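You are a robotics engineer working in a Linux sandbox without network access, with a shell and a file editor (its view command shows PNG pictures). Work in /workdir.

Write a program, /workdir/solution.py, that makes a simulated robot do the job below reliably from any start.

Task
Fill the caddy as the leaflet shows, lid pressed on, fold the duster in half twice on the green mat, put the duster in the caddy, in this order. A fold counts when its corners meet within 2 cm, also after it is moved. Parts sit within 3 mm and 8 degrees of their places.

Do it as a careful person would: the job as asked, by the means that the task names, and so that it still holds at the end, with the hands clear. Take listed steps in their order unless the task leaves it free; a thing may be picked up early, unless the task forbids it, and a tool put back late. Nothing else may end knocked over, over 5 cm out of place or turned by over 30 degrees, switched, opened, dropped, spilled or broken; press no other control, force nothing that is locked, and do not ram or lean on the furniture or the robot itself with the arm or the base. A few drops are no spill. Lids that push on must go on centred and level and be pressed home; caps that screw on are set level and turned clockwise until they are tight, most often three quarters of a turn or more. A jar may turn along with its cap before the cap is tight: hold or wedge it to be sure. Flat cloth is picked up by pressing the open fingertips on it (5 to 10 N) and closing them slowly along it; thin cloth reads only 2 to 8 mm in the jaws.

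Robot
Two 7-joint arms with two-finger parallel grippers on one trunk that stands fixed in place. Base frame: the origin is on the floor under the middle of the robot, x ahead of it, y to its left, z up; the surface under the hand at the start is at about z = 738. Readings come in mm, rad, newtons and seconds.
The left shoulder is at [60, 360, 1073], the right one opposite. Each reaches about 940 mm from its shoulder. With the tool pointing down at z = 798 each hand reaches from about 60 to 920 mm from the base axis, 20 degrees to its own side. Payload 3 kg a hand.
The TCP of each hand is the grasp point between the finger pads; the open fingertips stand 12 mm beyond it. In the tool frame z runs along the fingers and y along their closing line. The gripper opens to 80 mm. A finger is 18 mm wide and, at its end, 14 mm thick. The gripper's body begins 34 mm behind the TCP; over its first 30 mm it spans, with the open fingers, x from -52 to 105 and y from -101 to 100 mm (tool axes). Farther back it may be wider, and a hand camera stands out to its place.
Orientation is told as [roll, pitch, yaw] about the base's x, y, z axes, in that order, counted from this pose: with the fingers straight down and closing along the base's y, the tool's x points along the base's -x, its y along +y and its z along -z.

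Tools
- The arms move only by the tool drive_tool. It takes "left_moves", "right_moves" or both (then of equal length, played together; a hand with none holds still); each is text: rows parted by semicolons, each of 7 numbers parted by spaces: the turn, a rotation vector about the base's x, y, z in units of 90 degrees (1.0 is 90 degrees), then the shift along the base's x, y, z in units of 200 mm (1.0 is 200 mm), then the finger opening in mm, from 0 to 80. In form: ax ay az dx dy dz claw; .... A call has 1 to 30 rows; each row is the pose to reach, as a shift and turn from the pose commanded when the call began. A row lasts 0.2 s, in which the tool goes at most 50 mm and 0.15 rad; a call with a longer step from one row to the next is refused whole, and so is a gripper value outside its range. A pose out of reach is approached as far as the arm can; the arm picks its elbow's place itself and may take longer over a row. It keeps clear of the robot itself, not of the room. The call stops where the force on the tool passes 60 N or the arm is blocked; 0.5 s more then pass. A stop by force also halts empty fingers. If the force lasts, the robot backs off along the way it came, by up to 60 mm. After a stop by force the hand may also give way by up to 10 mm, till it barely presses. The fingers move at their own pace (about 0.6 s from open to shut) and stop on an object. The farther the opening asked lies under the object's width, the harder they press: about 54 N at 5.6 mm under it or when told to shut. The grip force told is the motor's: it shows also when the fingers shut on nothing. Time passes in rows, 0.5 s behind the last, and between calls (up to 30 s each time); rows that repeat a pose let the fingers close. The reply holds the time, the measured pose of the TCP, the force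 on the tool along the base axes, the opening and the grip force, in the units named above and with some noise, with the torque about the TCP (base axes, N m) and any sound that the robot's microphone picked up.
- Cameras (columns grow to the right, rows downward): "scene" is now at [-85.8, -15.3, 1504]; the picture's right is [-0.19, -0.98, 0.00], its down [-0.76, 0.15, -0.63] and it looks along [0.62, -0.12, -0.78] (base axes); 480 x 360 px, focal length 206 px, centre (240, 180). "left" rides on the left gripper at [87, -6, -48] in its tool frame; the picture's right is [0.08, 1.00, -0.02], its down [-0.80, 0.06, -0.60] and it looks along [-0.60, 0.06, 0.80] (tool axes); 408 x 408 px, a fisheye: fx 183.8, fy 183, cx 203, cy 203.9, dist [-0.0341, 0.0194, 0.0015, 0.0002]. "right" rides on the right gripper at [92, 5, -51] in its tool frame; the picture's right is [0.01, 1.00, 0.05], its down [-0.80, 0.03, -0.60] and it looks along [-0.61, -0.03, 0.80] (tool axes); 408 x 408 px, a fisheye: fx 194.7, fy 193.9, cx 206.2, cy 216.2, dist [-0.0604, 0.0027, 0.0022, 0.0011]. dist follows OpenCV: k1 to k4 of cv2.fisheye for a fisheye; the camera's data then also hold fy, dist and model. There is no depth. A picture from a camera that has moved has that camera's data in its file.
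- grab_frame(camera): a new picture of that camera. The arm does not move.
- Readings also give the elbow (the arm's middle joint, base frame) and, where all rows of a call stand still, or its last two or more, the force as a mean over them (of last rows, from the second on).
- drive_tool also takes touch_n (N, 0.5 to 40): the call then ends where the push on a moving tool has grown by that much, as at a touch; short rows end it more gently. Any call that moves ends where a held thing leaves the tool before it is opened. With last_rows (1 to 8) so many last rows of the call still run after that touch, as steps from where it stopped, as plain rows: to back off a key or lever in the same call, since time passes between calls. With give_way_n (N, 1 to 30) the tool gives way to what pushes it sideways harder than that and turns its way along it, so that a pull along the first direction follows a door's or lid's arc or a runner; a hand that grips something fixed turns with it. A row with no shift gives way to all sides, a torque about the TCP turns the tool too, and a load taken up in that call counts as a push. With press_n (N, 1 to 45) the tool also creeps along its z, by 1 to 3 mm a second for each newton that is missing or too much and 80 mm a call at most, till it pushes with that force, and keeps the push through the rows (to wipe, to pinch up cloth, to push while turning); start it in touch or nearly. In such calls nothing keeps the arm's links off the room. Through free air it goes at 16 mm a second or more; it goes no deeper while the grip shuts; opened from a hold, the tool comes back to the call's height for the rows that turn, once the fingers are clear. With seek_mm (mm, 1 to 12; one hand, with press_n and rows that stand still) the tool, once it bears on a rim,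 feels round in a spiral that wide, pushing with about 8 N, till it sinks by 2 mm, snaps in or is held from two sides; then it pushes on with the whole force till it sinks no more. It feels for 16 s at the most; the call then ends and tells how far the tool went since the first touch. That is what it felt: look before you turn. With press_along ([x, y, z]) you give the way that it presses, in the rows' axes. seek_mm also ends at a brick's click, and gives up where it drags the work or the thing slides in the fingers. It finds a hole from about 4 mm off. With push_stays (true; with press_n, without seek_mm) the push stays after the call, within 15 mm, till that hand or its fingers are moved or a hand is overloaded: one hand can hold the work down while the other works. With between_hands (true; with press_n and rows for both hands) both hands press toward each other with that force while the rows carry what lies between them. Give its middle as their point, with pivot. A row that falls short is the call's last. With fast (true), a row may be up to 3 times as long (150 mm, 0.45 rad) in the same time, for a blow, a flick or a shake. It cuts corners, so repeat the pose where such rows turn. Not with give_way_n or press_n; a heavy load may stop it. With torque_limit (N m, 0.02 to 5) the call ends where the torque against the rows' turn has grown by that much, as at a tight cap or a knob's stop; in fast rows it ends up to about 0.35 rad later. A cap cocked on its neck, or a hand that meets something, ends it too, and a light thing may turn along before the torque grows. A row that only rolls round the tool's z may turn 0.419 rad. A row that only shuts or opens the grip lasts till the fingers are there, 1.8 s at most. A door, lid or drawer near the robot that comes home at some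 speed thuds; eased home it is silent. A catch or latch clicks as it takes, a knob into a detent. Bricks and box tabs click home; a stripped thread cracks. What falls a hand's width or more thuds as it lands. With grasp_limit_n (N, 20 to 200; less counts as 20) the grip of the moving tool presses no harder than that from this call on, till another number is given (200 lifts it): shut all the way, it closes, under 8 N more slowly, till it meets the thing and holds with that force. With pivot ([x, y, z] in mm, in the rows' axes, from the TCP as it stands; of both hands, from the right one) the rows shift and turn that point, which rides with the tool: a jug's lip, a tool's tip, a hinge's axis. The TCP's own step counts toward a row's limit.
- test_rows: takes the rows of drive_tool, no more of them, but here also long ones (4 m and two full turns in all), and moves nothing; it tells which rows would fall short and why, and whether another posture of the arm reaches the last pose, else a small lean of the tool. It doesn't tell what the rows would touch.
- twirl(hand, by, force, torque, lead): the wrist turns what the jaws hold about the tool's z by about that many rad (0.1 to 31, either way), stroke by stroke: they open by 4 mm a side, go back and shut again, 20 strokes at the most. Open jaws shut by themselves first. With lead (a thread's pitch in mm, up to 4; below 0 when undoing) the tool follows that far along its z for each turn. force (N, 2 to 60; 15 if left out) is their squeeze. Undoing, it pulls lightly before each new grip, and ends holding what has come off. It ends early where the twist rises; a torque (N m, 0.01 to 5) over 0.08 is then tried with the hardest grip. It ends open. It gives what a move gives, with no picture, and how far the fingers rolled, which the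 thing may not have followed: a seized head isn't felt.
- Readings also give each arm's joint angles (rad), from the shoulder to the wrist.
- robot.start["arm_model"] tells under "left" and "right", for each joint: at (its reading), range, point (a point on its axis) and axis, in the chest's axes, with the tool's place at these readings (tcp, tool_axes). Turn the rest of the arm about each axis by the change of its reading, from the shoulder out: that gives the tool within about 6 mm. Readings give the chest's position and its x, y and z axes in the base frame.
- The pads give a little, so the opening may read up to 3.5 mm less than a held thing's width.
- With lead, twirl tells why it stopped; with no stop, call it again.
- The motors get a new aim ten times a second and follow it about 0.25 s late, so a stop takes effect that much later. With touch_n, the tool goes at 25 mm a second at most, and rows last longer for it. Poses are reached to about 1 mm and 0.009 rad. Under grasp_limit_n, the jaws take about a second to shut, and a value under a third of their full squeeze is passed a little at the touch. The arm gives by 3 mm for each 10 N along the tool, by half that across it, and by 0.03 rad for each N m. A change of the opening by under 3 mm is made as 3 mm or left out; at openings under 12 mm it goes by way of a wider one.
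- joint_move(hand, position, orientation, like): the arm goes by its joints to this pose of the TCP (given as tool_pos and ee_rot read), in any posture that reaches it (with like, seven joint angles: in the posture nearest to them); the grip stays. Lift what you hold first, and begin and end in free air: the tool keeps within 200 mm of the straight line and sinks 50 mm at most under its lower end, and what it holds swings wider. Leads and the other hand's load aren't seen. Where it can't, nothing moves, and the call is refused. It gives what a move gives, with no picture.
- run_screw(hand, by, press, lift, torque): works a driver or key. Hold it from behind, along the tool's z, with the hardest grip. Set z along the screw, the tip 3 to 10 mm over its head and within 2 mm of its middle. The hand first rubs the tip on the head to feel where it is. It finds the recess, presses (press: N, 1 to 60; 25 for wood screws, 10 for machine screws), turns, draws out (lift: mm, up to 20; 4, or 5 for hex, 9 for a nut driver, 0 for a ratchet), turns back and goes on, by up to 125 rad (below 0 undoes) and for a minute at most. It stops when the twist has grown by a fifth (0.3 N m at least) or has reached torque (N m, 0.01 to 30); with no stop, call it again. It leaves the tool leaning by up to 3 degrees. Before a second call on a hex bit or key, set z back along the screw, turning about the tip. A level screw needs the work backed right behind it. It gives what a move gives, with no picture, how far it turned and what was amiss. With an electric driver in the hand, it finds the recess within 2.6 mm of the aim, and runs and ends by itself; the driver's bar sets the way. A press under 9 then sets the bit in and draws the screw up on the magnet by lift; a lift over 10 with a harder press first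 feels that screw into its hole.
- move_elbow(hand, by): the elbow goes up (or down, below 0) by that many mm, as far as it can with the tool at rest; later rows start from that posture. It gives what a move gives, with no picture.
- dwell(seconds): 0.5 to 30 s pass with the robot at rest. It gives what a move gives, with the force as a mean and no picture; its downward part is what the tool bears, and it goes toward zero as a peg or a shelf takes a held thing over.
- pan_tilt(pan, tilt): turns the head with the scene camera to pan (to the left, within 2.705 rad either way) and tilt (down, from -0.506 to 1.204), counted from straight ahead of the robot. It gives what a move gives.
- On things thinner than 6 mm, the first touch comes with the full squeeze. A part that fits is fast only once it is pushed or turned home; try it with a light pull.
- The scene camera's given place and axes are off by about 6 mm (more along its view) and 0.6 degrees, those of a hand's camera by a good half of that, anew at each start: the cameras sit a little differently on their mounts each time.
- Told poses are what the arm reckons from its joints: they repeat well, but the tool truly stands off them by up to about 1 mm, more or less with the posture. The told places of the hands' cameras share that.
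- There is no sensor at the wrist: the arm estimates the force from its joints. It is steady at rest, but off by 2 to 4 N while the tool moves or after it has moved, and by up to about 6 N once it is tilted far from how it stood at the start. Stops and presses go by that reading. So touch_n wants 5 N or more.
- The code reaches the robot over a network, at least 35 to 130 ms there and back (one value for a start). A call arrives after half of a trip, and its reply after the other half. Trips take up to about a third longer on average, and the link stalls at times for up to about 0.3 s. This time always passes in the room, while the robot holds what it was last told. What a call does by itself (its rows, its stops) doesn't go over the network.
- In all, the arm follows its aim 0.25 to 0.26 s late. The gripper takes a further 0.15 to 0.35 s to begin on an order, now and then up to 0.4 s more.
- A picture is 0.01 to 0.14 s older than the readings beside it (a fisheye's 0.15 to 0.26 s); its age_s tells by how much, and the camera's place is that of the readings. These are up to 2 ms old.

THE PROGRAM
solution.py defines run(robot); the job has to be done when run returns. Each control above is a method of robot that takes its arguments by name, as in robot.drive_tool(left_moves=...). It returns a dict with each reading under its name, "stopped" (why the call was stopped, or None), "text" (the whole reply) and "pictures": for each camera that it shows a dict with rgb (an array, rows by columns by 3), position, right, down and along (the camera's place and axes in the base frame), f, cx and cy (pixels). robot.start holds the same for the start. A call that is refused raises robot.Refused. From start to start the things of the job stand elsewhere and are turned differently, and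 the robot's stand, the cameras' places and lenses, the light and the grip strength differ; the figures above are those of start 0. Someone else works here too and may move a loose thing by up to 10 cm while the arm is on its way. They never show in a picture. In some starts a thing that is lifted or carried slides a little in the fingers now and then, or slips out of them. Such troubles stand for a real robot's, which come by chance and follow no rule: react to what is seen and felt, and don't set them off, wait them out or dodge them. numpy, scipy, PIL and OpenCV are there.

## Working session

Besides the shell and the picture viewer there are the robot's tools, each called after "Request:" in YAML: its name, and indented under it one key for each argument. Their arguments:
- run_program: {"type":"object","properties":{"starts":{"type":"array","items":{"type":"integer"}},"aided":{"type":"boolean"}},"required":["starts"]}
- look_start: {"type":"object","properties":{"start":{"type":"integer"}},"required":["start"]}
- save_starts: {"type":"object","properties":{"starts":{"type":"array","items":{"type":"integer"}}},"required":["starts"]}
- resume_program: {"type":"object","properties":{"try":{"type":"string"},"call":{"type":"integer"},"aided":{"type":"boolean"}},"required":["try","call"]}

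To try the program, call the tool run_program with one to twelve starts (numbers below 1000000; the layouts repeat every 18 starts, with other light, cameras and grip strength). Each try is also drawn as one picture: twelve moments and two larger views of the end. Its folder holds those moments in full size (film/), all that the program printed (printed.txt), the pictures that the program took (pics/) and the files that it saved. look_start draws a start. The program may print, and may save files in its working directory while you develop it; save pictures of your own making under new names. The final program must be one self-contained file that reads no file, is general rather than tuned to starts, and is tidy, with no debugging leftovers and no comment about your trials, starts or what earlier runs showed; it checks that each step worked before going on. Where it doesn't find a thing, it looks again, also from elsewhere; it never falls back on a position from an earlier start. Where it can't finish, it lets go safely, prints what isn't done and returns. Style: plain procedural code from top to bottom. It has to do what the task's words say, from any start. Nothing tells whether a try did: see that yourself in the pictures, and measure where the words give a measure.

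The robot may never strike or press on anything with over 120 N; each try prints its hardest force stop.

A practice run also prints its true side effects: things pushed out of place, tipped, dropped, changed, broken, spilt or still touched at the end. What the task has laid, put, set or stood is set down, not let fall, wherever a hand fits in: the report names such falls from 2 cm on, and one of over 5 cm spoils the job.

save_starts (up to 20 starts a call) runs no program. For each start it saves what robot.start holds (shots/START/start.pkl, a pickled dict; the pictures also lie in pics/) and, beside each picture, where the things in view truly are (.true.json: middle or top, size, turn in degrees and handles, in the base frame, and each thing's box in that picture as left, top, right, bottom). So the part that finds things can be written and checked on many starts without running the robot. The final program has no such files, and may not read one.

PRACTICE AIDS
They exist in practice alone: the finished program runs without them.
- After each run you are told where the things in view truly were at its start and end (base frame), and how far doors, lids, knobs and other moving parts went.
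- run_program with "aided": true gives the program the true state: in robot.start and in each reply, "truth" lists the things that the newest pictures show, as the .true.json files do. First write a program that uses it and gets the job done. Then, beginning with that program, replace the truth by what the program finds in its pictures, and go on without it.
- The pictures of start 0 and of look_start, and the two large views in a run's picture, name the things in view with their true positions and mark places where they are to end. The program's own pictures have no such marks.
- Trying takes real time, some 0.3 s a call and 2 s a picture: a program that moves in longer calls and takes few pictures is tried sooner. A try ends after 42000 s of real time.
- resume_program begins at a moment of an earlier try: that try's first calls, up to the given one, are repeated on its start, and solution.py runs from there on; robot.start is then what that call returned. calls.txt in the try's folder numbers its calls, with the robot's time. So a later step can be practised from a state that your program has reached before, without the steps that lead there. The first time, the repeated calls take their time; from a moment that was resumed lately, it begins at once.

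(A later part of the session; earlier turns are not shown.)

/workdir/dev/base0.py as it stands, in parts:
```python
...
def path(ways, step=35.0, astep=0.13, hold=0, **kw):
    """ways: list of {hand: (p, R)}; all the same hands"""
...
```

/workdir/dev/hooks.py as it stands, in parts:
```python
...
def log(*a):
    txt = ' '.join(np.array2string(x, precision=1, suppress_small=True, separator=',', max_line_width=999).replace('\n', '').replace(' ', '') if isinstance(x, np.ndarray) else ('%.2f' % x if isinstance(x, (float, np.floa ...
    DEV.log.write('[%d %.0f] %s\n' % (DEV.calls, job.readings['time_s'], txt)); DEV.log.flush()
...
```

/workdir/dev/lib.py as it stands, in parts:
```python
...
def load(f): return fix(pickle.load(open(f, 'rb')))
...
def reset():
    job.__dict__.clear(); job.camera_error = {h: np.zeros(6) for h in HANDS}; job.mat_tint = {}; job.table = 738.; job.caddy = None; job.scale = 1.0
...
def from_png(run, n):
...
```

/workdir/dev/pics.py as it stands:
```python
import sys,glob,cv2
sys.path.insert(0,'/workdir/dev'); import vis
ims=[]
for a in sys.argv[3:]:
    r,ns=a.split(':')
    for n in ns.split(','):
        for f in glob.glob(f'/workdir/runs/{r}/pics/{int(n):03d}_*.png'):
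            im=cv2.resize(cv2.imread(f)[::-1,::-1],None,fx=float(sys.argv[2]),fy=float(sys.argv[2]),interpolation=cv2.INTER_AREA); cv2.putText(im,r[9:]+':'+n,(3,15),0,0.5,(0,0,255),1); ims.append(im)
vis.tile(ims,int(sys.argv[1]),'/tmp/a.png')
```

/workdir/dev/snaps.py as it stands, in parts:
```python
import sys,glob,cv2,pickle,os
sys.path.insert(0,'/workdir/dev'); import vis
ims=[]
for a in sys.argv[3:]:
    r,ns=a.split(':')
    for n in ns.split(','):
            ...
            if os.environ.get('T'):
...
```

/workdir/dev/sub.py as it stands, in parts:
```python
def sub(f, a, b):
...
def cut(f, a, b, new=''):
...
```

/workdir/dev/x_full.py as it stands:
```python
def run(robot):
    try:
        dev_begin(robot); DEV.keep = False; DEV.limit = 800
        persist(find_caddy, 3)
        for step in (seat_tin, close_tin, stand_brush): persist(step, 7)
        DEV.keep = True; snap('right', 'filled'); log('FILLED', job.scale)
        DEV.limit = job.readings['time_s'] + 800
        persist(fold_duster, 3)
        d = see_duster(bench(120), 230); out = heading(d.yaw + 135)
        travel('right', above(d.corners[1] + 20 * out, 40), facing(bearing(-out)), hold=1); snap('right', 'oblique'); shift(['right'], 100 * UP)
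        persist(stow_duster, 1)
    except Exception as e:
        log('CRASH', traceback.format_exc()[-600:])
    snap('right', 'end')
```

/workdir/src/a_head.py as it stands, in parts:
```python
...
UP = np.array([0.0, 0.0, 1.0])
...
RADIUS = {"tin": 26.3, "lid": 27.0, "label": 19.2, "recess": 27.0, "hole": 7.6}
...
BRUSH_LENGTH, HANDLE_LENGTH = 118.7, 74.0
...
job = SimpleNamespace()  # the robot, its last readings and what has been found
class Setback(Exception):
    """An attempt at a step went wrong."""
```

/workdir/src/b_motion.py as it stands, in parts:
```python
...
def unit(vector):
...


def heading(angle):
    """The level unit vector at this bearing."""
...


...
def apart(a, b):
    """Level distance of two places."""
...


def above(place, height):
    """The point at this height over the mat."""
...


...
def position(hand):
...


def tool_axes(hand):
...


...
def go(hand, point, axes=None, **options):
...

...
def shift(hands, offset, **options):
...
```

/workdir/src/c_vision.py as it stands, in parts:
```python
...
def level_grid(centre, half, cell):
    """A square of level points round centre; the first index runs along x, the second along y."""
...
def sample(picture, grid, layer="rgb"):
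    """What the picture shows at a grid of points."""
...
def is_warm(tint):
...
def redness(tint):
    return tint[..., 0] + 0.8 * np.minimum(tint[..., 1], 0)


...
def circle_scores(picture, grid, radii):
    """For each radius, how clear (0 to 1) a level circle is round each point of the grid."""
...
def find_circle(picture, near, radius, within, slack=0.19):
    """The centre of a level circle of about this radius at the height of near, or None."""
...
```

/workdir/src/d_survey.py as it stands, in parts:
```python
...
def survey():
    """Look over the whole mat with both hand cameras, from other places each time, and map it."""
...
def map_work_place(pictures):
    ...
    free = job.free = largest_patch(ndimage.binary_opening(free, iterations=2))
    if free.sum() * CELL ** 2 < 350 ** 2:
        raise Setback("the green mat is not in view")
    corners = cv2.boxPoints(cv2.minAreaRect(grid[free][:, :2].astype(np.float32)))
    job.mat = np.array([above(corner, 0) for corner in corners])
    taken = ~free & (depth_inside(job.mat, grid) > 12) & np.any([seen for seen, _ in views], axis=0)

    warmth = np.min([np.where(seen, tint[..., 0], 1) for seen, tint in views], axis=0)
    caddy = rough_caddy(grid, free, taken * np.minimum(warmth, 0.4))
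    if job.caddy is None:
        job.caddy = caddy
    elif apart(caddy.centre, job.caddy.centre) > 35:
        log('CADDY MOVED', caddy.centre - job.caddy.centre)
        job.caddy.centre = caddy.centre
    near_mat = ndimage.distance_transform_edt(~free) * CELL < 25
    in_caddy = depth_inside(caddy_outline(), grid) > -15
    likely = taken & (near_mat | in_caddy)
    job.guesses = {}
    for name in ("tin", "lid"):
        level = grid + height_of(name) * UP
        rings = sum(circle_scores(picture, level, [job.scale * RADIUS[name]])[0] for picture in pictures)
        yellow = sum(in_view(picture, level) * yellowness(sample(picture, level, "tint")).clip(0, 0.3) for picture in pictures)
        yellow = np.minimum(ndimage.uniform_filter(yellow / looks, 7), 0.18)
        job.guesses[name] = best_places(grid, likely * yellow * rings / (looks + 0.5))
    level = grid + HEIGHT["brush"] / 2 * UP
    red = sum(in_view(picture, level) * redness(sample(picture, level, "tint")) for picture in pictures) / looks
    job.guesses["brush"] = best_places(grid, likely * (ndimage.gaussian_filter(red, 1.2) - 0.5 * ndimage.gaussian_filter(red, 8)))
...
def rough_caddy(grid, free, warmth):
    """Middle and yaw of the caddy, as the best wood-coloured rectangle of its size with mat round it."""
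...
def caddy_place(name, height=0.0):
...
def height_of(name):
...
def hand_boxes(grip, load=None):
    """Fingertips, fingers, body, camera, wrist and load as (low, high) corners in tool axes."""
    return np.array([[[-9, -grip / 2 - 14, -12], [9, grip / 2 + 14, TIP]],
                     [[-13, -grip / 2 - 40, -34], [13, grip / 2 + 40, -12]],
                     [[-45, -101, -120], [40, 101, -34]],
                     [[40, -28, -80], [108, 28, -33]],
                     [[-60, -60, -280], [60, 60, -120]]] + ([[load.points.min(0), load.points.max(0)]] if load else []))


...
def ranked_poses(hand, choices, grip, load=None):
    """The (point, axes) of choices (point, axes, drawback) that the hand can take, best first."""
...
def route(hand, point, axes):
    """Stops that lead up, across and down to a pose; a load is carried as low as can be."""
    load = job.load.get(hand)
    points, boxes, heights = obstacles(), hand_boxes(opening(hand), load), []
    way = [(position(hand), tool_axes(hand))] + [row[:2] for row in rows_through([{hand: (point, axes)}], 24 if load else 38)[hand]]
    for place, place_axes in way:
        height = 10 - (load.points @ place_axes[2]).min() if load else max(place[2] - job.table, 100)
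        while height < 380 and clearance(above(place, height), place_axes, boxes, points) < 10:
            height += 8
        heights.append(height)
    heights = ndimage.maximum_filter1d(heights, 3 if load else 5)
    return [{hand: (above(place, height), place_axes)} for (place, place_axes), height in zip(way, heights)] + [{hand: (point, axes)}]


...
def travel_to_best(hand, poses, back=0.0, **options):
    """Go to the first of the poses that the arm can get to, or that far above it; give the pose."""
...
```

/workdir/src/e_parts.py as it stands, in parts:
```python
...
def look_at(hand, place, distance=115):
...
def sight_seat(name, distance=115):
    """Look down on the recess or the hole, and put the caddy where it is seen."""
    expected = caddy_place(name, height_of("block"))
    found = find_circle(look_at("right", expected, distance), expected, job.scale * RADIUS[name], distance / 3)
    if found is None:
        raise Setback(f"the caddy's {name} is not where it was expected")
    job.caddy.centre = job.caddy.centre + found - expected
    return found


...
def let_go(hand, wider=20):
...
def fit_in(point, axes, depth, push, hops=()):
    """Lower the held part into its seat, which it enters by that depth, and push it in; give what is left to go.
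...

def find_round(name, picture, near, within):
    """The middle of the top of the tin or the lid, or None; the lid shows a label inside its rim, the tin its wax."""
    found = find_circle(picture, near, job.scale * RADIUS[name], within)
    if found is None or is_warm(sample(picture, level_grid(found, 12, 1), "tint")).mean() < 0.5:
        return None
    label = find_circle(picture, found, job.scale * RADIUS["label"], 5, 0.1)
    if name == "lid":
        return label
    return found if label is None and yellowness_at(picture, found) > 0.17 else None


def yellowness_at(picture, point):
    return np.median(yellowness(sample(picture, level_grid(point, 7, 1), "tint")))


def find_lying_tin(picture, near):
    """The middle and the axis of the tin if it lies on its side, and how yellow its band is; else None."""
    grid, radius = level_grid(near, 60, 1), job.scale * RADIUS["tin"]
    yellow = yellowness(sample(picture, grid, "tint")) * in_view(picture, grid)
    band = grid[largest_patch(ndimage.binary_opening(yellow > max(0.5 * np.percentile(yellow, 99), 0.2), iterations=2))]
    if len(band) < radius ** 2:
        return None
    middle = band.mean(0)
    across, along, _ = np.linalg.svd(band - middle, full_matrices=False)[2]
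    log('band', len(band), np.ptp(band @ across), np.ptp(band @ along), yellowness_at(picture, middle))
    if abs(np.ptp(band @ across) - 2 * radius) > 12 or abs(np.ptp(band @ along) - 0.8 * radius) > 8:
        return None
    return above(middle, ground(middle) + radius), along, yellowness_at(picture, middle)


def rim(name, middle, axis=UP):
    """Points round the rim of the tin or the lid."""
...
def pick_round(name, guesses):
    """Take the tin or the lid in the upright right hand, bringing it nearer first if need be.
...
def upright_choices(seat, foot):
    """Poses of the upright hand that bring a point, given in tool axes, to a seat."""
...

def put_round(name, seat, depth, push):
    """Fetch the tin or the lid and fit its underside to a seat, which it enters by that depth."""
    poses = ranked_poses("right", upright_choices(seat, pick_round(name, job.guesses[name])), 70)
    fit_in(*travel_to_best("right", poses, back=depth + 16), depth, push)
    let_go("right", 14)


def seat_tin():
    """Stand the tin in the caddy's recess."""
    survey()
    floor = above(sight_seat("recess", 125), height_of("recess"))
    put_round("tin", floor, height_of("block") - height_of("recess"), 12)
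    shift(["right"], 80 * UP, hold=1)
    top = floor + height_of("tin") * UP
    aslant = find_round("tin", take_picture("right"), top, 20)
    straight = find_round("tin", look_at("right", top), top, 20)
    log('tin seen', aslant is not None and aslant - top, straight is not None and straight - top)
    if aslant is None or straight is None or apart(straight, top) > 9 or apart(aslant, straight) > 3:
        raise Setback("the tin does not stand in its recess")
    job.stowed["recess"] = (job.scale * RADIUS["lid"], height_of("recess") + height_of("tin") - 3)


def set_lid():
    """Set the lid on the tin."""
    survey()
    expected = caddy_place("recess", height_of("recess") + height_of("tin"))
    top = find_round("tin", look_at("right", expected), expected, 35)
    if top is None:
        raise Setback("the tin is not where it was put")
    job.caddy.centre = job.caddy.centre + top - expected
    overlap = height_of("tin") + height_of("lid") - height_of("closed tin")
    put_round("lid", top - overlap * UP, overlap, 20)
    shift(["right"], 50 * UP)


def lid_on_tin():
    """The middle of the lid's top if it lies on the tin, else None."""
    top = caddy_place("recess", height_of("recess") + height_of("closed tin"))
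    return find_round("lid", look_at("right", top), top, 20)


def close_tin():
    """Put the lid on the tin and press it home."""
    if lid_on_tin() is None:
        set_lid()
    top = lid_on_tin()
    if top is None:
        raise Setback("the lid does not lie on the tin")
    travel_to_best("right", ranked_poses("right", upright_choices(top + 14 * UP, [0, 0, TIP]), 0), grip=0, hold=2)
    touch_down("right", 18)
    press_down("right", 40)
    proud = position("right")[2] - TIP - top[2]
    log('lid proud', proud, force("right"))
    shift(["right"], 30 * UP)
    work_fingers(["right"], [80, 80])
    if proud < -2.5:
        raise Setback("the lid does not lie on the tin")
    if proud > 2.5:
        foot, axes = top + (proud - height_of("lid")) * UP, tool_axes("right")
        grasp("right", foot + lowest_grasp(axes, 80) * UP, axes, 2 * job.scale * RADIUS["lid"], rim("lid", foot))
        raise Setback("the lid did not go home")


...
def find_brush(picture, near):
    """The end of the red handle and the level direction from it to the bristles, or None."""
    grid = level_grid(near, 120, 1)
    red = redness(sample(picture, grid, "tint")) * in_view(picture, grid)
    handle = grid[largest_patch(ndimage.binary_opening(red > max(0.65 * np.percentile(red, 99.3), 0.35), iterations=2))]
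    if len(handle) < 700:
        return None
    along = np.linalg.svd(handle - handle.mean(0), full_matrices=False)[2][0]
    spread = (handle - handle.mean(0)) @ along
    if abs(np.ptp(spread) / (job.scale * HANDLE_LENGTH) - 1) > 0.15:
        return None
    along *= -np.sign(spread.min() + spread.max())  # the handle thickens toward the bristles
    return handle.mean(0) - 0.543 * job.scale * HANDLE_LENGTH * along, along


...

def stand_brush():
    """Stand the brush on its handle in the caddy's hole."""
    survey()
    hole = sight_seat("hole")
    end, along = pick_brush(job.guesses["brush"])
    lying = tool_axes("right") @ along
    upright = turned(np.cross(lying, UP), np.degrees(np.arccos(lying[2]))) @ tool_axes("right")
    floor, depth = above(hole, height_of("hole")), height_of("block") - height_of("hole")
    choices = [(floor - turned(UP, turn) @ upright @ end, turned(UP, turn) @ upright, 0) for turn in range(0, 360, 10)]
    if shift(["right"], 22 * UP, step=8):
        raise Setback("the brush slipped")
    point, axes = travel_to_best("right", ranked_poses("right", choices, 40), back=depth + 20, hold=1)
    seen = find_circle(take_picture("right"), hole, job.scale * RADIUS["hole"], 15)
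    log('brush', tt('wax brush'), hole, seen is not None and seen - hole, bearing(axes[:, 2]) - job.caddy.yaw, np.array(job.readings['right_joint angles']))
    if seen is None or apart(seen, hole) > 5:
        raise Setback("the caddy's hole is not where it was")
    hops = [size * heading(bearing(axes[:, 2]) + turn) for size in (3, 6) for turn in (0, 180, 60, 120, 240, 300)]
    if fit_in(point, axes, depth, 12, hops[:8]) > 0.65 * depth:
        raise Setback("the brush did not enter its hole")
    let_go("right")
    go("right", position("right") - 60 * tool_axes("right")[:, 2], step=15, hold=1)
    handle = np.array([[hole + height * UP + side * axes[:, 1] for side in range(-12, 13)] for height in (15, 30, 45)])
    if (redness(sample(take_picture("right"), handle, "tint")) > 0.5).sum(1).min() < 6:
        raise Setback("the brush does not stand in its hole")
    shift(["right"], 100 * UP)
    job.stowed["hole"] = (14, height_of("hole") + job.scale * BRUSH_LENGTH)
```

```bash
cd /workdir && python dev/summ.py 077
```

```text
34: <SETBACK@79 seat_tin the tin does not stand in its recess> wound <STOP@165 work_fingers<fit_in<put_round stopped in row 3 (right hand):> <SETBACK@208 stand_brush the brush does not lie handy> FILLED@260/406s .51 .75 .96 sk3(5) p(44 2.3 2.3) wound ONCE@364:[3,9] t[3,9] p(64 3.6 3.4) TWICE@402:36 <SETBACK@402 fold_duster the second fold went wrong> .27 .28 .28 .28 p(44 4.9) drawn .27 .27 .27 .27 .29 p(44 9.4) drawn .26 CRASH
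35: <SETBACK@128 close_tin the fingers met something on their way down> <STOP@163 work_fingers<fit_in<put_round stopped in row 3 (right hand):> FILLED@222/314s wound .45 .50 .89 sk27(32) sk2(4) sk9(15) sk6(2) p(44 2.3 2.3) ONCE@397:[3,5] t[4,5] p(64 3.9 4.6) TWICE@435:20 s(7.4) l(7.2) way0,-90 STOWED@463:33
36: wound <SETBACK@73 seat_tin the tin was not found> <SETBACK@103 seat_tin the tin was not found> <SETBACK@133 seat_tin the tin was not found> <SETBACK@163 seat_tin the tin was not found> <SETBACK@193 seat_tin the tin was not found> <SETBACK@223 seat_tin the tin was not found> <SETBACK@253 seat_tin the tin was not found> CRASH
38: <SETBACK@180 stand_brush the brush does not stand in its hole> wound <SETBACK@201 stand_brush the caddy's hole is not where it was expected> <SETBACK@219 stand_brush the caddy's hole is not where it was expected> <SETBACK@237 stand_brush the caddy's hole is not where it was expected> <SETBACK@255 stand_brush the caddy's hole is not where it was expected> <SETBACK@273 stand_brush the caddy's hole is not where it was expected> <SETBACK@291 stand_brush the caddy's hole is not where it was expected> CRASH
39: <SETBACK@91 seat_tin the tin does not stand in its recess> CADDY <SETBACK@109 seat_tin the caddy's recess is not where it was expected> <SETBACK@127 seat_tin the caddy's recess is not where it was expected> <SETBACK@145 seat_tin the caddy's recess is not where it was expected> <SETBACK@163 seat_tin the caddy's recess is not where it was expected> <SETBACK@181 seat_tin the caddy's recess is not where it was expected> <SETBACK@199 seat_tin the caddy's recess is not where it was expected> CRASH
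42: <STOP@135 work_fingers<fit_in<put_round stopped in row 3 (right hand):> wound FILLED@198/306s wound .47 .69 .76 .68 .90 .64 wound p(44 2.2) drawn .52 .62 .94 sk5(4) sk14(15) sk3(4) p(44 2.2 2.2) ONCE@469:[4,5] t[3,5] p(64 4.2 3.9) TWICE@508:20 s(4.5) <SETBACK@533 stow_duster the folded duster could not be picked up> CRASH
104: <STOP@75 arrive<travel<travel_to_best stopped in row 4 (left hand): t> <SETBACK@75 seat_tin stopped in row 4 (left hand): the held thing left t> <STOP@104 arrive<travel<travel_to_best stopped in row 7 (left hand): t> <SETBACK@104 seat_tin stopped in row 7 (left hand): the held thing left t> wound <STOP@203 work_fingers<fit_in<put_round stopped in row 3 (right hand):> FILLED@263/388s wound .34 .51 .83 .93 sk10(8) sk8(9) sk6(5) p(44 6.2 2.6) wound ONCE@433:[2,4] t[2,4] p(64 3.9 3.4) TWICE@470:19 s(8.6) l(5.7) way0,-90 STOWED@499:13
105: <STOP@81 arrive<travel<travel_to_best stopped in row 13 (right hand):> <SETBACK@81 seat_tin stopped in row 13 (right hand): the held thing left> <SETBACK@107 seat_tin the fingers do not hold the part> <STOP@172 arrive<travel<travel_to_best stopped in row 7 (left hand): t> <SETBACK@172 close_tin stopped in row 7 (left hand): the held thing left > <STOP@203 arrive<travel<travel_to_best stopped in row 12 (left hand): > <SETBACK@203 close_tin stopped in row 12 (left hand): the held thing left> <STOP@251 work_fingers<fit_in<put_round stopped in row 3 (right hand):> FILLED@311/444s .46 .65 .95 sk14(17) sk1(5) p(44 2.3 2.3) ONCE@430:[2,5] t[2,4] p(64 3.5 3.5) TWICE@468:41 wound s(3.6) <SETBACK@496 stow_duster the folded duster could not be picked up> CRASH
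112: <SETBACK@72 seat_tin the fingers met something on their way down> <SETBACK@118 seat_tin a place is out of the right hand's reach> wound CADDY <SETBACK@151 seat_tin the tin was not found> wound wound FILLED@291/454s wound .46 .69 .97 sk2(3) p(44 2.3 2.3) <SETBACK@388 fold_duster a hand did not get to its place> wound .52 .54 .55 .55 .54 p(44 2.3) drawn .43 .53 .56 .67 .73 CRASH
133: wound <SETBACK@105 close_tin the fingers met something on their way down> <STOP@154 work_fingers<fit_in<put_round stopped in row 3 (right hand):> <SETBACK@212 stand_brush the brush does not stand in its hole> wound <SETBACK@233 stand_brush the caddy's hole is not where it was expected> <SETBACK@251 stand_brush the caddy's hole is not where it was expected> <SETBACK@269 stand_brush the caddy's hole is not where it was expected> <SETBACK@287 stand_brush the caddy's hole is not where it was expected> <SETBACK@305 stand_brush the caddy's hole is not where it was expected> <SETBACK@323 stand_brush the caddy's hole is not where it was expected> CRASH
145: <SETBACK@129 close_tin the fingers do not hold the part> wound FILLED@226/340s wound .42 .57 .95 sk16(14) sk4(2) p(44 2.2 2.2) ONCE@364:[3,7] t[4,8] p(64 4 3.5) TWICE@402:19 s(4) s(4.5) <SETBACK@437 stow_duster the folded duster could not be picked up> CRASH
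149: <SETBACK@80 seat_tin the fingers do not hold the part> <SETBACK@118 seat_tin the tin does not stand in its recess> CADDY CADDY <STOP@201 work_fingers<fit_in<put_round stopped in row 3 (right hand):> FILLED@262/404s CADDY .53 .67 .93 sk13(12) sk6(7) p(44 2.7 2.2) wound ONCE@383:[2,4] t[2,3] p(64 3.8 3.6) TWICE@421:33 <SETBACK@421 fold_duster the second fold went wrong> wound .27 .27 .28 .28 p(44 5.5) drawn .27 .27 .28 .27 .28 p(44 9.1) drawn .19 .20 CRASH
```

```bash
cd /workdir && for s in 34 39 149 112 36; do echo "== $s"; head -14 runs/077_start$s/log.txt | cut -c1-130; done; grep -h CADDY runs/077*/log.txt; for s in 38 133; do grep -B3 -m1 "brush does not stand" runs/077_start$s/log.txt | cut -c1-150; done
```

```text
== 34
[38 55] calib 12 [-1.3,-0.,-2.5] [-0.1,-0.3,-0.] 0.54
[71 99] touched [0.3,-1.,20.7] [0.9,0.1,0.]
[72 116] sought [1.1,5.5,15.]
[73 118] pressed [2.,5.5,14.8] [2.1,0.2,1.3] 53.10
[79 124] tin seen [15.,6.6,0.] [13.9,7.5,0.]
[79 124] SETBACK seat_tin the tin does not stand in its recess
[110 163] touched [1.5,-0.2,8.8] [0.8,0.1,1.]
[111 180] sought [5.4,-3.2,3.6]
[112 181] pressed [5.4,-4.2,3.6] [0.1,-0.8,1.4] 53.50
[118 187] tin seen [4.5,-4.6,-0.] [5.,-4.7,-0.]
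[132 201] wound right [0.7,-0.6,-0.7,2.4,-0.4,1.2,0.2]
[135 205] unwound right [0.1,-0.,0.1,2.,0.,1.2,0.1]
[164 258] touched [0.5,0.,7.7] [0.7,-0.1,0.1]
[165 258] STOP work_fingers<fit_in<put_round stopped in row 3 (right hand): it sank and bears again, or is held from two sides; th
== 39
[38 55] calib 12 [-1.8,1.7,-4.3] [-0.4,0.,0.2] 0.71
[84 131] touched [-0.2,0.2,-8.4] [2.2,1.5,-1.7]
[85 133] pressed [0.4,0.6,-12.7] [2.7,2.3,0.5] 55.10
[91 138] tin seen False False
[91 138] SETBACK seat_tin the tin does not stand in its recess
[106 155] CADDY MOVED [22.9,-58.6,0.]
[109 161] SETBACK seat_tin the caddy's recess is not where it was expected
[127 184] SETBACK seat_tin the caddy's recess is not where it was expected
[145 208] SETBACK seat_tin the caddy's recess is not where it was expected
[163 232] SETBACK seat_tin the caddy's recess is not where it was expected
[181 255] SETBACK seat_tin the caddy's recess is not where it was expected
[199 278] SETBACK seat_tin the caddy's recess is not where it was expected
[203 283] CRASH st recent call last):
  File "solution.py", line 1454, in run
== 149
[38 57] calib 9 [1.2,-0.2,-0.6] [-0.3,-0.2,-0.2] 0.97
[75 110] band 994 49.00 24.03 0.39
[80 118] SETBACK seat_tin the fingers do not hold the part
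[111 160] touched [-0.6,0.7,-8.] [-0.3,-0.4,-1.6]
[112 162] pressed [0.5,0.5,-12.] [-0.3,0.2,0.8] 53.50
[118 167] tin seen False False
[118 167] SETBACK seat_tin the tin does not stand in its recess
[133 183] CADDY MOVED [53.7,-32.6,0.]
[149 210] touched [-0.1,0.4,0.2] [0.2,0.1,0.8]
[150 212] pressed [0.4,0.4,0.2] [-1.4,-0.1,0.5] 53.60
[156 218] tin seen [0.4,1.,0.] [0.5,1.5,-0.]
[170 232] CADDY MOVED [-10.9,36.9,-0.]
[200 292] touched [1.1,0.3,8.] [-0.6,0.3,0.]
[201 292] STOP work_fingers<fit_in<put_round stopped in row 3 (right hand): it sank and bears again, or is held from two sides; th
== 112
[45 54] calib 11 [-1.6,-2.,-2.8] [-0.6,-0.1,-0.1] 2.93
[72 91] SETBACK seat_tin the fingers met something on their way down
[103 142] touched [-0.4,-0.3,14.5] [-0.5,-0.4,0.3]
[104 160] sought [-4.2,-3.9,14.4]
[105 161] pressed [-4.4,-4.1,14.4] [0.5,1.2,-0.7] 53.40
[118 163] SETBACK seat_tin a place is out of the right hand's reach
[123 170] wound right [1.5,1.1,-1.5,3.,1.6,1.1,-1.6]
[126 178] unwound right [0.3,-0.,-0.2,2.,-0.,1.2,0.1]
[136 189] CADDY MOVED [-7.2,-42.,-0.]
[143 199] band 1615 46.81 42.72 0.30
[147 205] band 1979 70.71 62.39 0.41
[151 211] SETBACK seat_tin the tin was not found
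[182 252] touched [-0.2,0.1,6.9] [-1.2,0.6,0.4]
[183 270] sought [-3.8,-4.1,6.5]
== 36
[38 58] calib 11 [-5.3,1.1,3.5] [0.1,-0.5,0.2] 0.91
[55 75] wound right [0.7,-0.6,-0.7,2.4,-0.4,1.2,0.2]
[58 79] unwound right [0.1,-0.,0.,2.,0.,1.2,0.1]
[69 105] band 2917 94.61 49.39 1.31
[73 114] band 727 31.33 30.46 0.33
[73 114] SETBACK seat_tin the tin was not found
[99 149] band 694 30.51 30.51 0.30
[103 160] band 2941 94.30 49.38 1.30
[103 160] SETBACK seat_tin the tin was not found
[129 201] band 2989 95.14 49.65 1.31
[133 210] band 717 30.81 30.44 0.33
[133 210] SETBACK seat_tin the tin was not found
[159 244] band 693 30.80 30.20 0.29
[163 254] band 2926 94.61 49.13 1.31
[136 189] CADDY MOVED [-7.2,-42.,-0.]
[133 183] CADDY MOVED [53.7,-32.6,0.]
[170 232] CADDY MOVED [-10.9,36.9,-0.]
[273 414] CADDY MOVED [-32.4,15.1,-0.]
[106 155] CADDY MOVED [22.9,-58.6,0.]
[173 275] brush ([579.0, -377.0, 839.0], 0, [780.0, 897.0]) [578.9,-376.6,758.5] [0.6,1.1,-0.] 20.88 [-1.3,0.9,1.,2.2,-2.4,-0.1,1.2]
[176 280] touched [0.7,0.2,-0.3] [-0.5,-1.1,0.3]
[177 282] pressed [0.4,0.5,-0.4] [-0.5,-1.,0.5] 17.80
[180 285] SETBACK stand_brush the brush does not stand in its hole
[205 304] brush ([438.0, -375.0, 836.0], 0, [776.0, 896.0]) [437.8,-374.7,755.] [1.6,0.4,-0.] -3.67 [-2.,1.1,1.3,2.9,-2.6,0.6,1.4]
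[208 309] touched [0.,0.5,0.1] [-2.8,-0.6,0.2]
[209 310] pressed [-0.5,0.3,0.] [-3.8,0.2,0.9] 17.80
[212 313] SETBACK stand_brush the brush does not stand in its hole
```

```bash
cd /workdir && ls runs/077_start36/pics | grep png | sed -n '20,36p' | tr '\n' ' '; python dev/pics.py 3 1 077_start36:61,65,69,73 077_start38:180 077_start133:212; cat > /tmp/t.py <<'E'
exec(open('/workdir/dev/lib.py').read())
p=from_png('077_start36',65); near=np.array([774,75,job.table+39.])
for r in (26.3,19.2):
    g=level_grid(near,45,0.5); s=circle_scores(p,g,np.arange(15,32,0.5)); print(s.reshape(len(s),-1).max(1))
    break
print(np.median(sample(p,level_grid(near,10,1),'tint').reshape(-1,2),0), job.mat_tint, job.scale)
for run,n,hole in (('077_start38',180,(579,-377,758.5)),('077_start133',212,(438,-374,755))):
    p=from_png(run,n); ax=tool_axes('right'); hole=np.array(hole,float)
    handle = np.array([[hole + height * UP + side * ax[:, 1] for side in range(-16, 17,2)] for height in (15, 30, 45)])
    print(redness(sample(p,handle,'tint')))
E
python /tmp/t.py
```

```text
056_left.png 057_right.png 060_left.png 061_right.png 063_left.png 064_right.png 073_right.png 079_left.png 084_right.png 089_left.png 097_left.png 099_right.png 101_left.png 102_right.png 104_left.png 105_right.png 110_right.png Traceback (most recent call last):
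  File "/tmp/t.py", line 2, in <module>
    p=from_png('077_start36',65); near=np.array([774,75,job.table+39.])
  File "<string>", line 36, in from_png
IndexError: list index out of range
```

View /tmp/a.png

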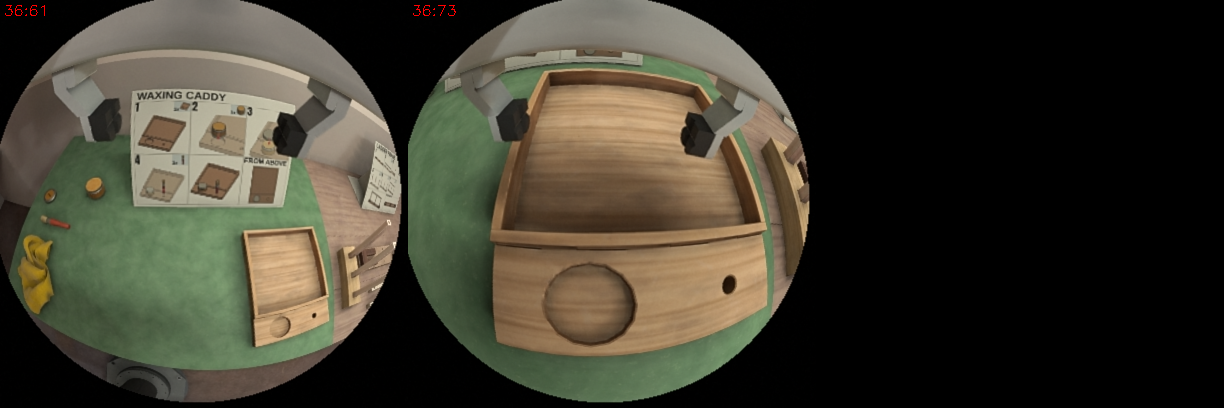

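```bash
cd /workdir && cat >> dev/lib.py <<'E'
def at_call(run, call):
    calls = [int(l.split()[0]) for l in open(f'/workdir/runs/{run}/calls.txt') if 'grab_frame' in l]
    ns = sorted(int(os.path.basename(f).split('_')[0]) for f in glob.glob(f'/workdir/runs/{run}/pics/*.png'))
    ns = [n for n in ns if n]; return dict(zip(calls[::-1], ns[::-1]))[max(c for c in calls if c <= call)]
E
cat > /tmp/t.py <<'E'
exec(open('/workdir/dev/lib.py').read())
p=from_png('077_start36',79); near=np.array([774,75,job.table+39.])
g=level_grid(near,45,0.5); s=circle_scores(p,g,np.arange(15,32,0.5)); print(s.reshape(len(s),-1).max(1))
print(np.median(sample(p,level_grid(near,10,1),'tint').reshape(-1,2),0), job.mat_tint, job.scale)
a=['077_start36:79']
for run,n,hole in (('077_start38',180,(579,-377,758.5)),('077_start133',212,(438,-374,755))):
    n=at_call(run,n); a.append(f'{run}:{n}')
    p=from_png(run,n); ax=tool_axes('right'); hole=np.array(hole,float)
    handle = np.array([[hole + height * UP + side * ax[:, 1] for side in range(-16, 17,2)] for height in (15, 30, 45)])
    print(redness(sample(p,handle,'tint'))); print(sample(p,handle,'tint')[:,8], sample(p,handle,'tint')[:,0])
os.system('python dev/pics.py 3 1 '+' '.join(a))
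E
python /tmp/t.py
```

```text
Traceback (most recent call last):
  File "/tmp/t.py", line 2, in <module>
    p=from_png('077_start36',79); near=np.array([774,75,job.table+39.])
  File "<string>", line 42, in from_png
  File "/workdir/src/c_vision.py", line 7, in take_picture
    picture.update(corrected_camera(picture, job.camera_error[hand]))
                                             ^^^^^^^^^^^^^^^^
AttributeError: 'types.SimpleNamespace' object has no attribute 'camera_error'
```

View /tmp/a.png

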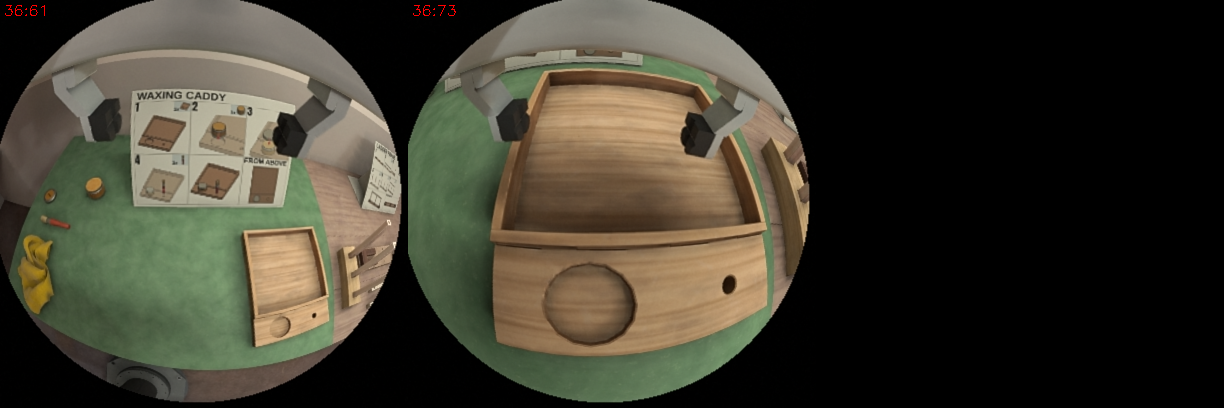

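```bash
cd /workdir && cat >> dev/lib.py <<'E'
def begin(run, table=738.):
    reset(); job.table = table; job.stowed = {}
    for n in sorted(int(os.path.basename(f).split('_')[0]) for f in glob.glob(f'/workdir/runs/{run}/pics/*.png') if not os.path.basename(f).startswith('000'))[:2]: from_png(run, n)
E
sed -i "s/    snap('right', 'end')/    DEV.keep = True; snap('right', 'end')/" dev/x_full.py
sed -i "s/^p=from_png('077_start36',79)/begin('077_start36'); p=from_png('077_start36',79)/; s/    n=at_call/    begin(run); n=at_call/" /tmp/t.py; python /tmp/t.py
```

```text
[0.31 0.31 0.32 0.33 0.33 0.33 0.34 0.35 0.36 0.37 0.38 0.39 0.41 0.41 0.43 0.45 0.48 0.52 0.73 0.83 0.87 0.9  0.95 0.96 0.93 0.79 0.63 0.56 0.5  0.46 0.43 0.4  0.38 0.35]
[ 0.43 -0.14] {'left': array([-0.19, -0.22], dtype=float32), 'right': array([-0.22, -0.31], dtype=float32)} 1.0
[[0.38 0.37 0.42 0.49 0.58 0.52 0.47 0.51 0.45 0.43 0.43 0.38 0.31 0.38 0.37 0.38 0.36]
 [0.31 0.3  0.31 0.43 0.52 0.5  0.5  0.53 0.43 0.5  0.49 0.39 0.31 0.33 0.34 0.33 0.33]
 [0.42 0.41 0.47 0.6  0.62 0.56 0.49 0.5  0.6  0.54 0.48 0.46 0.39 0.4  0.44 0.44 0.4 ]]
[[ 1.19 -0.93]
 [ 1.18 -0.94]
 [ 1.16 -0.71]] [[ 0.61 -0.28]
 [ 0.38 -0.09]
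 [ 0.59 -0.21]]
[[0.13 0.16 0.14 0.13 0.25 0.47 0.55 0.51 0.49 0.49 0.43 0.31 0.26 0.23 0.27 0.26 0.26]
 [0.25 0.25 0.23 0.25 0.29 0.43 0.46 0.5  0.5  0.49 0.46 0.32 0.31 0.25 0.24 0.25 0.24]
 [0.23 0.16 0.05 0.31 0.51 0.51 0.49 0.5  0.47 0.47 0.47 0.43 0.32 0.27 0.23 0.21 0.22]]
[[ 0.84 -0.45]
 [ 0.88 -0.47]
 [ 0.86 -0.49]] [[ 0.47 -0.42]
 [ 0.39 -0.18]
 [ 0.36 -0.16]]
```

View /tmp/a.png

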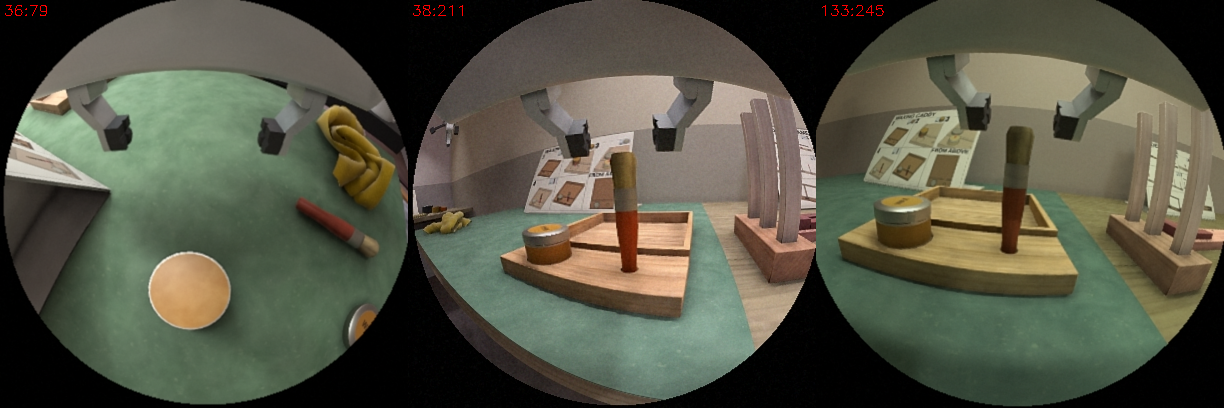

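```bash
cd /workdir && cat > /tmp/e.py <<'E'
import sys; sys.path.insert(0,'/workdir/dev')
from sub import *
f='src/d_survey.py'
sub(f,'''    return np.array([[[-9, -grip''','''    carried = [[load.points.min(0).clip(max=-12), load.points.max(0)]] if load else []
    return np.array([[[-9, -grip''')
sub(f,'+ ([[load.points.min(0), load.points.max(0)]] if load else []))','+ carried)')
sub(f,"boxes, points) < 10:\n            height += 8","boxes, points) < 16:\n            height += 6")
sub(f,"height = 10 - (load","height = 14 - (load")
cut(f,'    caddy = rough_caddy(','    near_mat =','''    caddy = rough_caddy(grid, free, taken * np.minimum(warmth, 0.4))
    job.caddy, job.guesses = job.caddy or caddy, {"caddy": caddy.centre}
''')
sub(f,"    job.guesses = {}\n","")
sub('src/c_vision.py','tint[..., 0] + 0.8 * np','tint[..., 0] + 0.6 * np')
f='src/e_parts.py'
sub(f,'''    if found is None:
        raise Setback(f"the caddy's {name}''','''    if found is None:
        job.caddy.centre = job.guesses["caddy"]
        raise Setback(f"the caddy's {name}''')
cut(f,'def find_round','def yellowness_at','''def find_round(name, picture, near, within):
    """The middle of the top of the tin or the lid, or None; only the lid has a label inside its rim."""
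    found = find_circle(picture, near, job.scale * RADIUS[name], within, 0.13)
    if found is None or is_warm(sample(picture, level_grid(found, 12, 1), "tint")).mean() < 0.5:
        return None
    label = find_circle(picture, found, job.scale * RADIUS["label"], 5, 0.1)
    if name == "lid":
        return label
    return found if label is None else None


''')
sub(f,"    if len(band) < radius ** 2:","    if len(band) < radius ** 2 or np.abs(band - near).max() > 68:"); sub(f,"level_grid(near, 60, 1), job","level_grid(near, 70, 1), job")
cut(f,'def put_round','def close_tin','''def put_round(name, seat, depth, push):
    """Fetch the tin or the lid and fit its underside to a seat, which it enters by that depth."""
    poses = ranked_poses("right", upright_choices(seat, pick_round(name, job.guesses[name])), 70)
    fit_in(*travel_to_best("right", poses, back=depth + 20), depth, push)
    let_go("right", 14)
    shift(["right"], 50 * UP)


def top_in_recess(name, aside=0):
    """The middle of the top of the tin or the lid if it is seen over the recess, from that far aside; else None."""
    top = caddy_place("recess", height_of("recess") + height_of("closed tin" if name == "lid" else "tin"))
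    return find_round(name, look_at("right", top + aside * heading(job.caddy.yaw + 90)), top, 35)


def tin_is_seated():
    """Whether the tin stands upright at the height that the recess gives it."""
    straight = top_in_recess("tin")
    aslant = None if straight is None else top_in_recess("tin", 90)
    log('tin seen', straight is not None and straight - caddy_place("recess"), aslant is not None and aslant - straight)
    return aslant is not None and apart(aslant, straight) < 3 and apart(straight, caddy_place("recess")) < 20


def seat_tin():
    """Stand the tin in the caddy's recess."""
    survey()
    if not tin_is_seated():
        put_round("tin", above(sight_seat("recess", 125), height_of("recess")), height_of("block") - height_of("recess"), 12)
        if not tin_is_seated():
            raise Setback("the tin does not stand in its recess")
    job.stowed["recess"] = (job.scale * RADIUS["lid"], height_of("recess") + height_of("tin") - 3)


def set_lid():
    """Set the lid on the tin."""
    survey()
    top = top_in_recess("tin")
    if top is None:
        job.caddy.centre = job.guesses["caddy"]
        raise Setback("the tin is not where it was put")
    job.caddy.centre = above(job.caddy.centre + top - caddy_place("recess"), 0)
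    overlap = height_of("tin") + height_of("lid") - height_of("closed tin")
    put_round("lid", top - overlap * UP, overlap, 20)


''')
sub(f,'lid_on_tin()','top_in_recess("lid")')
sub(f,"red > max(0.65 * np.percentile(red, 99.3), 0.35)","red > np.percentile(red, [75, 99.3]) @ [0.35, 0.65]")
cut(f,'def stand_brush','    hole = sight_seat','''def brush_stands():
    """Whether the red handle is seen to rise from the caddy's hole."""
    hole, picture = caddy_place("hole", height_of("block")), look_at("right", caddy_place("recess"), 230)
    across = unit(np.cross(hole - picture["place"], UP))
    lines = np.array([[hole + height * UP + side * across for side in range(-30, 31)] for height in (15, 30, 45)])
    warmth = np.percentile(sample(picture, lines, "tint")[..., 0], [45, 88], axis=1)
    log('brush stands', warmth)
    return warmth[1].min() > 0.55 and (warmth[1] - warmth[0]).min() > 0.2


def set_brush():
    """Put the brush's handle into the caddy's hole."""
    survey()
''')
cut(f,'    go("right", position("right") - 60 * tool_axes',None,'''    go("right", position("right") - 60 * tool_axes("right")[:, 2], step=15)
    shift(["right"], 100 * UP)


def stand_brush():
    """Stand the brush on its handle in the caddy's hole."""
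    if not brush_stands():
        set_brush()
        if not brush_stands():
            raise Setback("the brush does not stand in its hole")
    job.stowed["hole"] = (14, height_of("hole") + job.scale * BRUSH_LENGTH)


''')
E
python /tmp/e.py; for s in 34 35 42 104 105 145 149; do grep -E "turned|\] at |TWICE|STOWED" runs/077_start$s/log.txt | sed -n '2,5p' | cut -d' ' -f3- | cut -c1-130; echo; done; python dev/vis.py raw /tmp/a.png 4 110 1.8 $(for s in 34 35 42 104 105 145 149; do n=$(ls runs/077_start$s/snap*hang.pkl | sed -n 4p | sed 's/.*snap_\([0-9]*\)_.*/\1/'); ls runs/077_start$s/snap_$(printf %03d $((10#$n+1)))_*; done) runs/077_start35/snap*STOWED.pkl
```

```text
turned 302.93 155.82 | [[320,76,1],[321,67,1],[31,57,1],[31,59,3]] 0.49 [9,3,290,289,289,290]
at [[179,54,16],[185,-57,15]]
TWICE 174.10 157.63 0.89 | [[65,69,1],[40,43,1],[62,69,2],[63,69,5]] 0.27 [36,3,35,5,3,36]

turned 297.38 154.71 | [[317,77,3],[314,78,1],[32,61,1],[36,59,3]] 0.50 [4,5,282,281,285,278]
at [[177,57,16],[184,-56,15]]
TWICE 158.13 151.26 0.94 | [[64,68,1],[52,59,1],[65,69,5],[70,66,7]] 0.26 [15,6,17,9,4,20]
STOWED [6.,-1.8,7.4] | [[330,-352,21],[338,-364,8],[337,-378,11],[333,-383,12]] 0.24 [20,6,14,33,29,20]

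turned 296.51 154.68 | [[318,82,0],[313,80,2],[31,57,2],[33,55,0]] 0.49 [5,3,283,286,288,281]
at [[177,58,16],[187,-54,15]]
TWICE 158.00 160.00 0.89 | [[48,59,0],[66,64,0],[63,72,5],[63,68,4]] 0.25 [18,4,10,18,20,6]

turned 298.59 155.53 | [[320,72,2],[318,73,1],[31,60,1],[31,57,3]] 0.49 [2,4,288,290,290,288]
at [[176,60,16],[181,-51,15]]
TWICE 158.71 155.27 0.93 | [[63,61,1],[52,52,2],[50,54,4],[65,64,5]] 0.26 [14,19,3,6,15,18]
STOWED [-2.2,-11.6,5.7] | [[317,-473,6],[313,-474,8],[312,-471,9],[312,-483,12]] 0.24 [4,13,3,13,7,10]

turned 304.98 151.16 | [[319,71,3],[317,72,2],[30,63,9],[29,66,12]] 0.50 [2,4,288,290,289,288]
at [[176,57,16],[181,-56,15]]
TWICE 172.05 162.07 0.87 | [[67,66,6],[43,40,1],[66,68,13],[67,70,15]] 0.27 [36,3,38,10,7,41]

turned 306.79 154.17 | [[324,72,0],[320,73,0],[30,67,0],[34,67,8]] 0.50 [4,8,290,289,293,285]
at [[177,57,16],[181,-57,14]]
TWICE 160.64 156.98 0.92 | [[80,76,0],[67,63,2],[63,70,4],[67,69,10]] 0.25 [19,8,8,18,19,10]

turned 298.14 153.93 | [[317,78,2],[315,76,1],[31,62,1],[31,62,4]] 0.50 [2,3,284,287,286,285]
at [[177,57,16],[183,-56,15]]
TWICE 173.64 156.94 0.87 | [[65,67,1],[41,47,1],[64,70,4],[64,69,7]] 0.27 [31,3,33,6,4,32]
```

View /tmp/a.png

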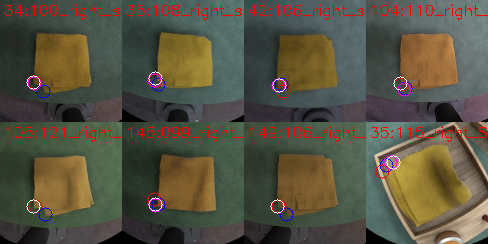

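```bash
cd /workdir && sed -n '1,200p' dev/vis.py | grep -n "def \|argv" | head; python dev/vis.py raw /tmp/a.png 4 110 0.55 $(for s in 34 35 42 104 105 145 149; do n=$(ls runs/077_start$s/snap*hang.pkl | sed -n 4p | sed 's/.*snap_\([0-9]*\)_.*/\1/'); ls runs/077_start$s/snap_$(printf %03d $((10#$n+1)))_*; done) runs/077_start35/snap*STOWED.pkl; cp /tmp/a.png /tmp/b.png; python dev/snaps.py 4 1 077_start34:96,97,98,99 077_start105:119,120,oblique 077_start145:oblique
```

```text
2:def project(pic, pts):
11:def things(pic):
15:def ortho(pic, c, z, half=160, res=1.0):
20:def tile(ims, cols, out):
26:def label(f): return f.split('/')[-2].split('_')[-1][5:] + ':' + os.path.basename(f)[5:-4]
28:    mode, out, cols, half, res = sys.argv[1], sys.argv[2], int(sys.argv[3]), float(sys.argv[4]), float(sys.argv[5])
30:    for f in sys.argv[6:]:
```

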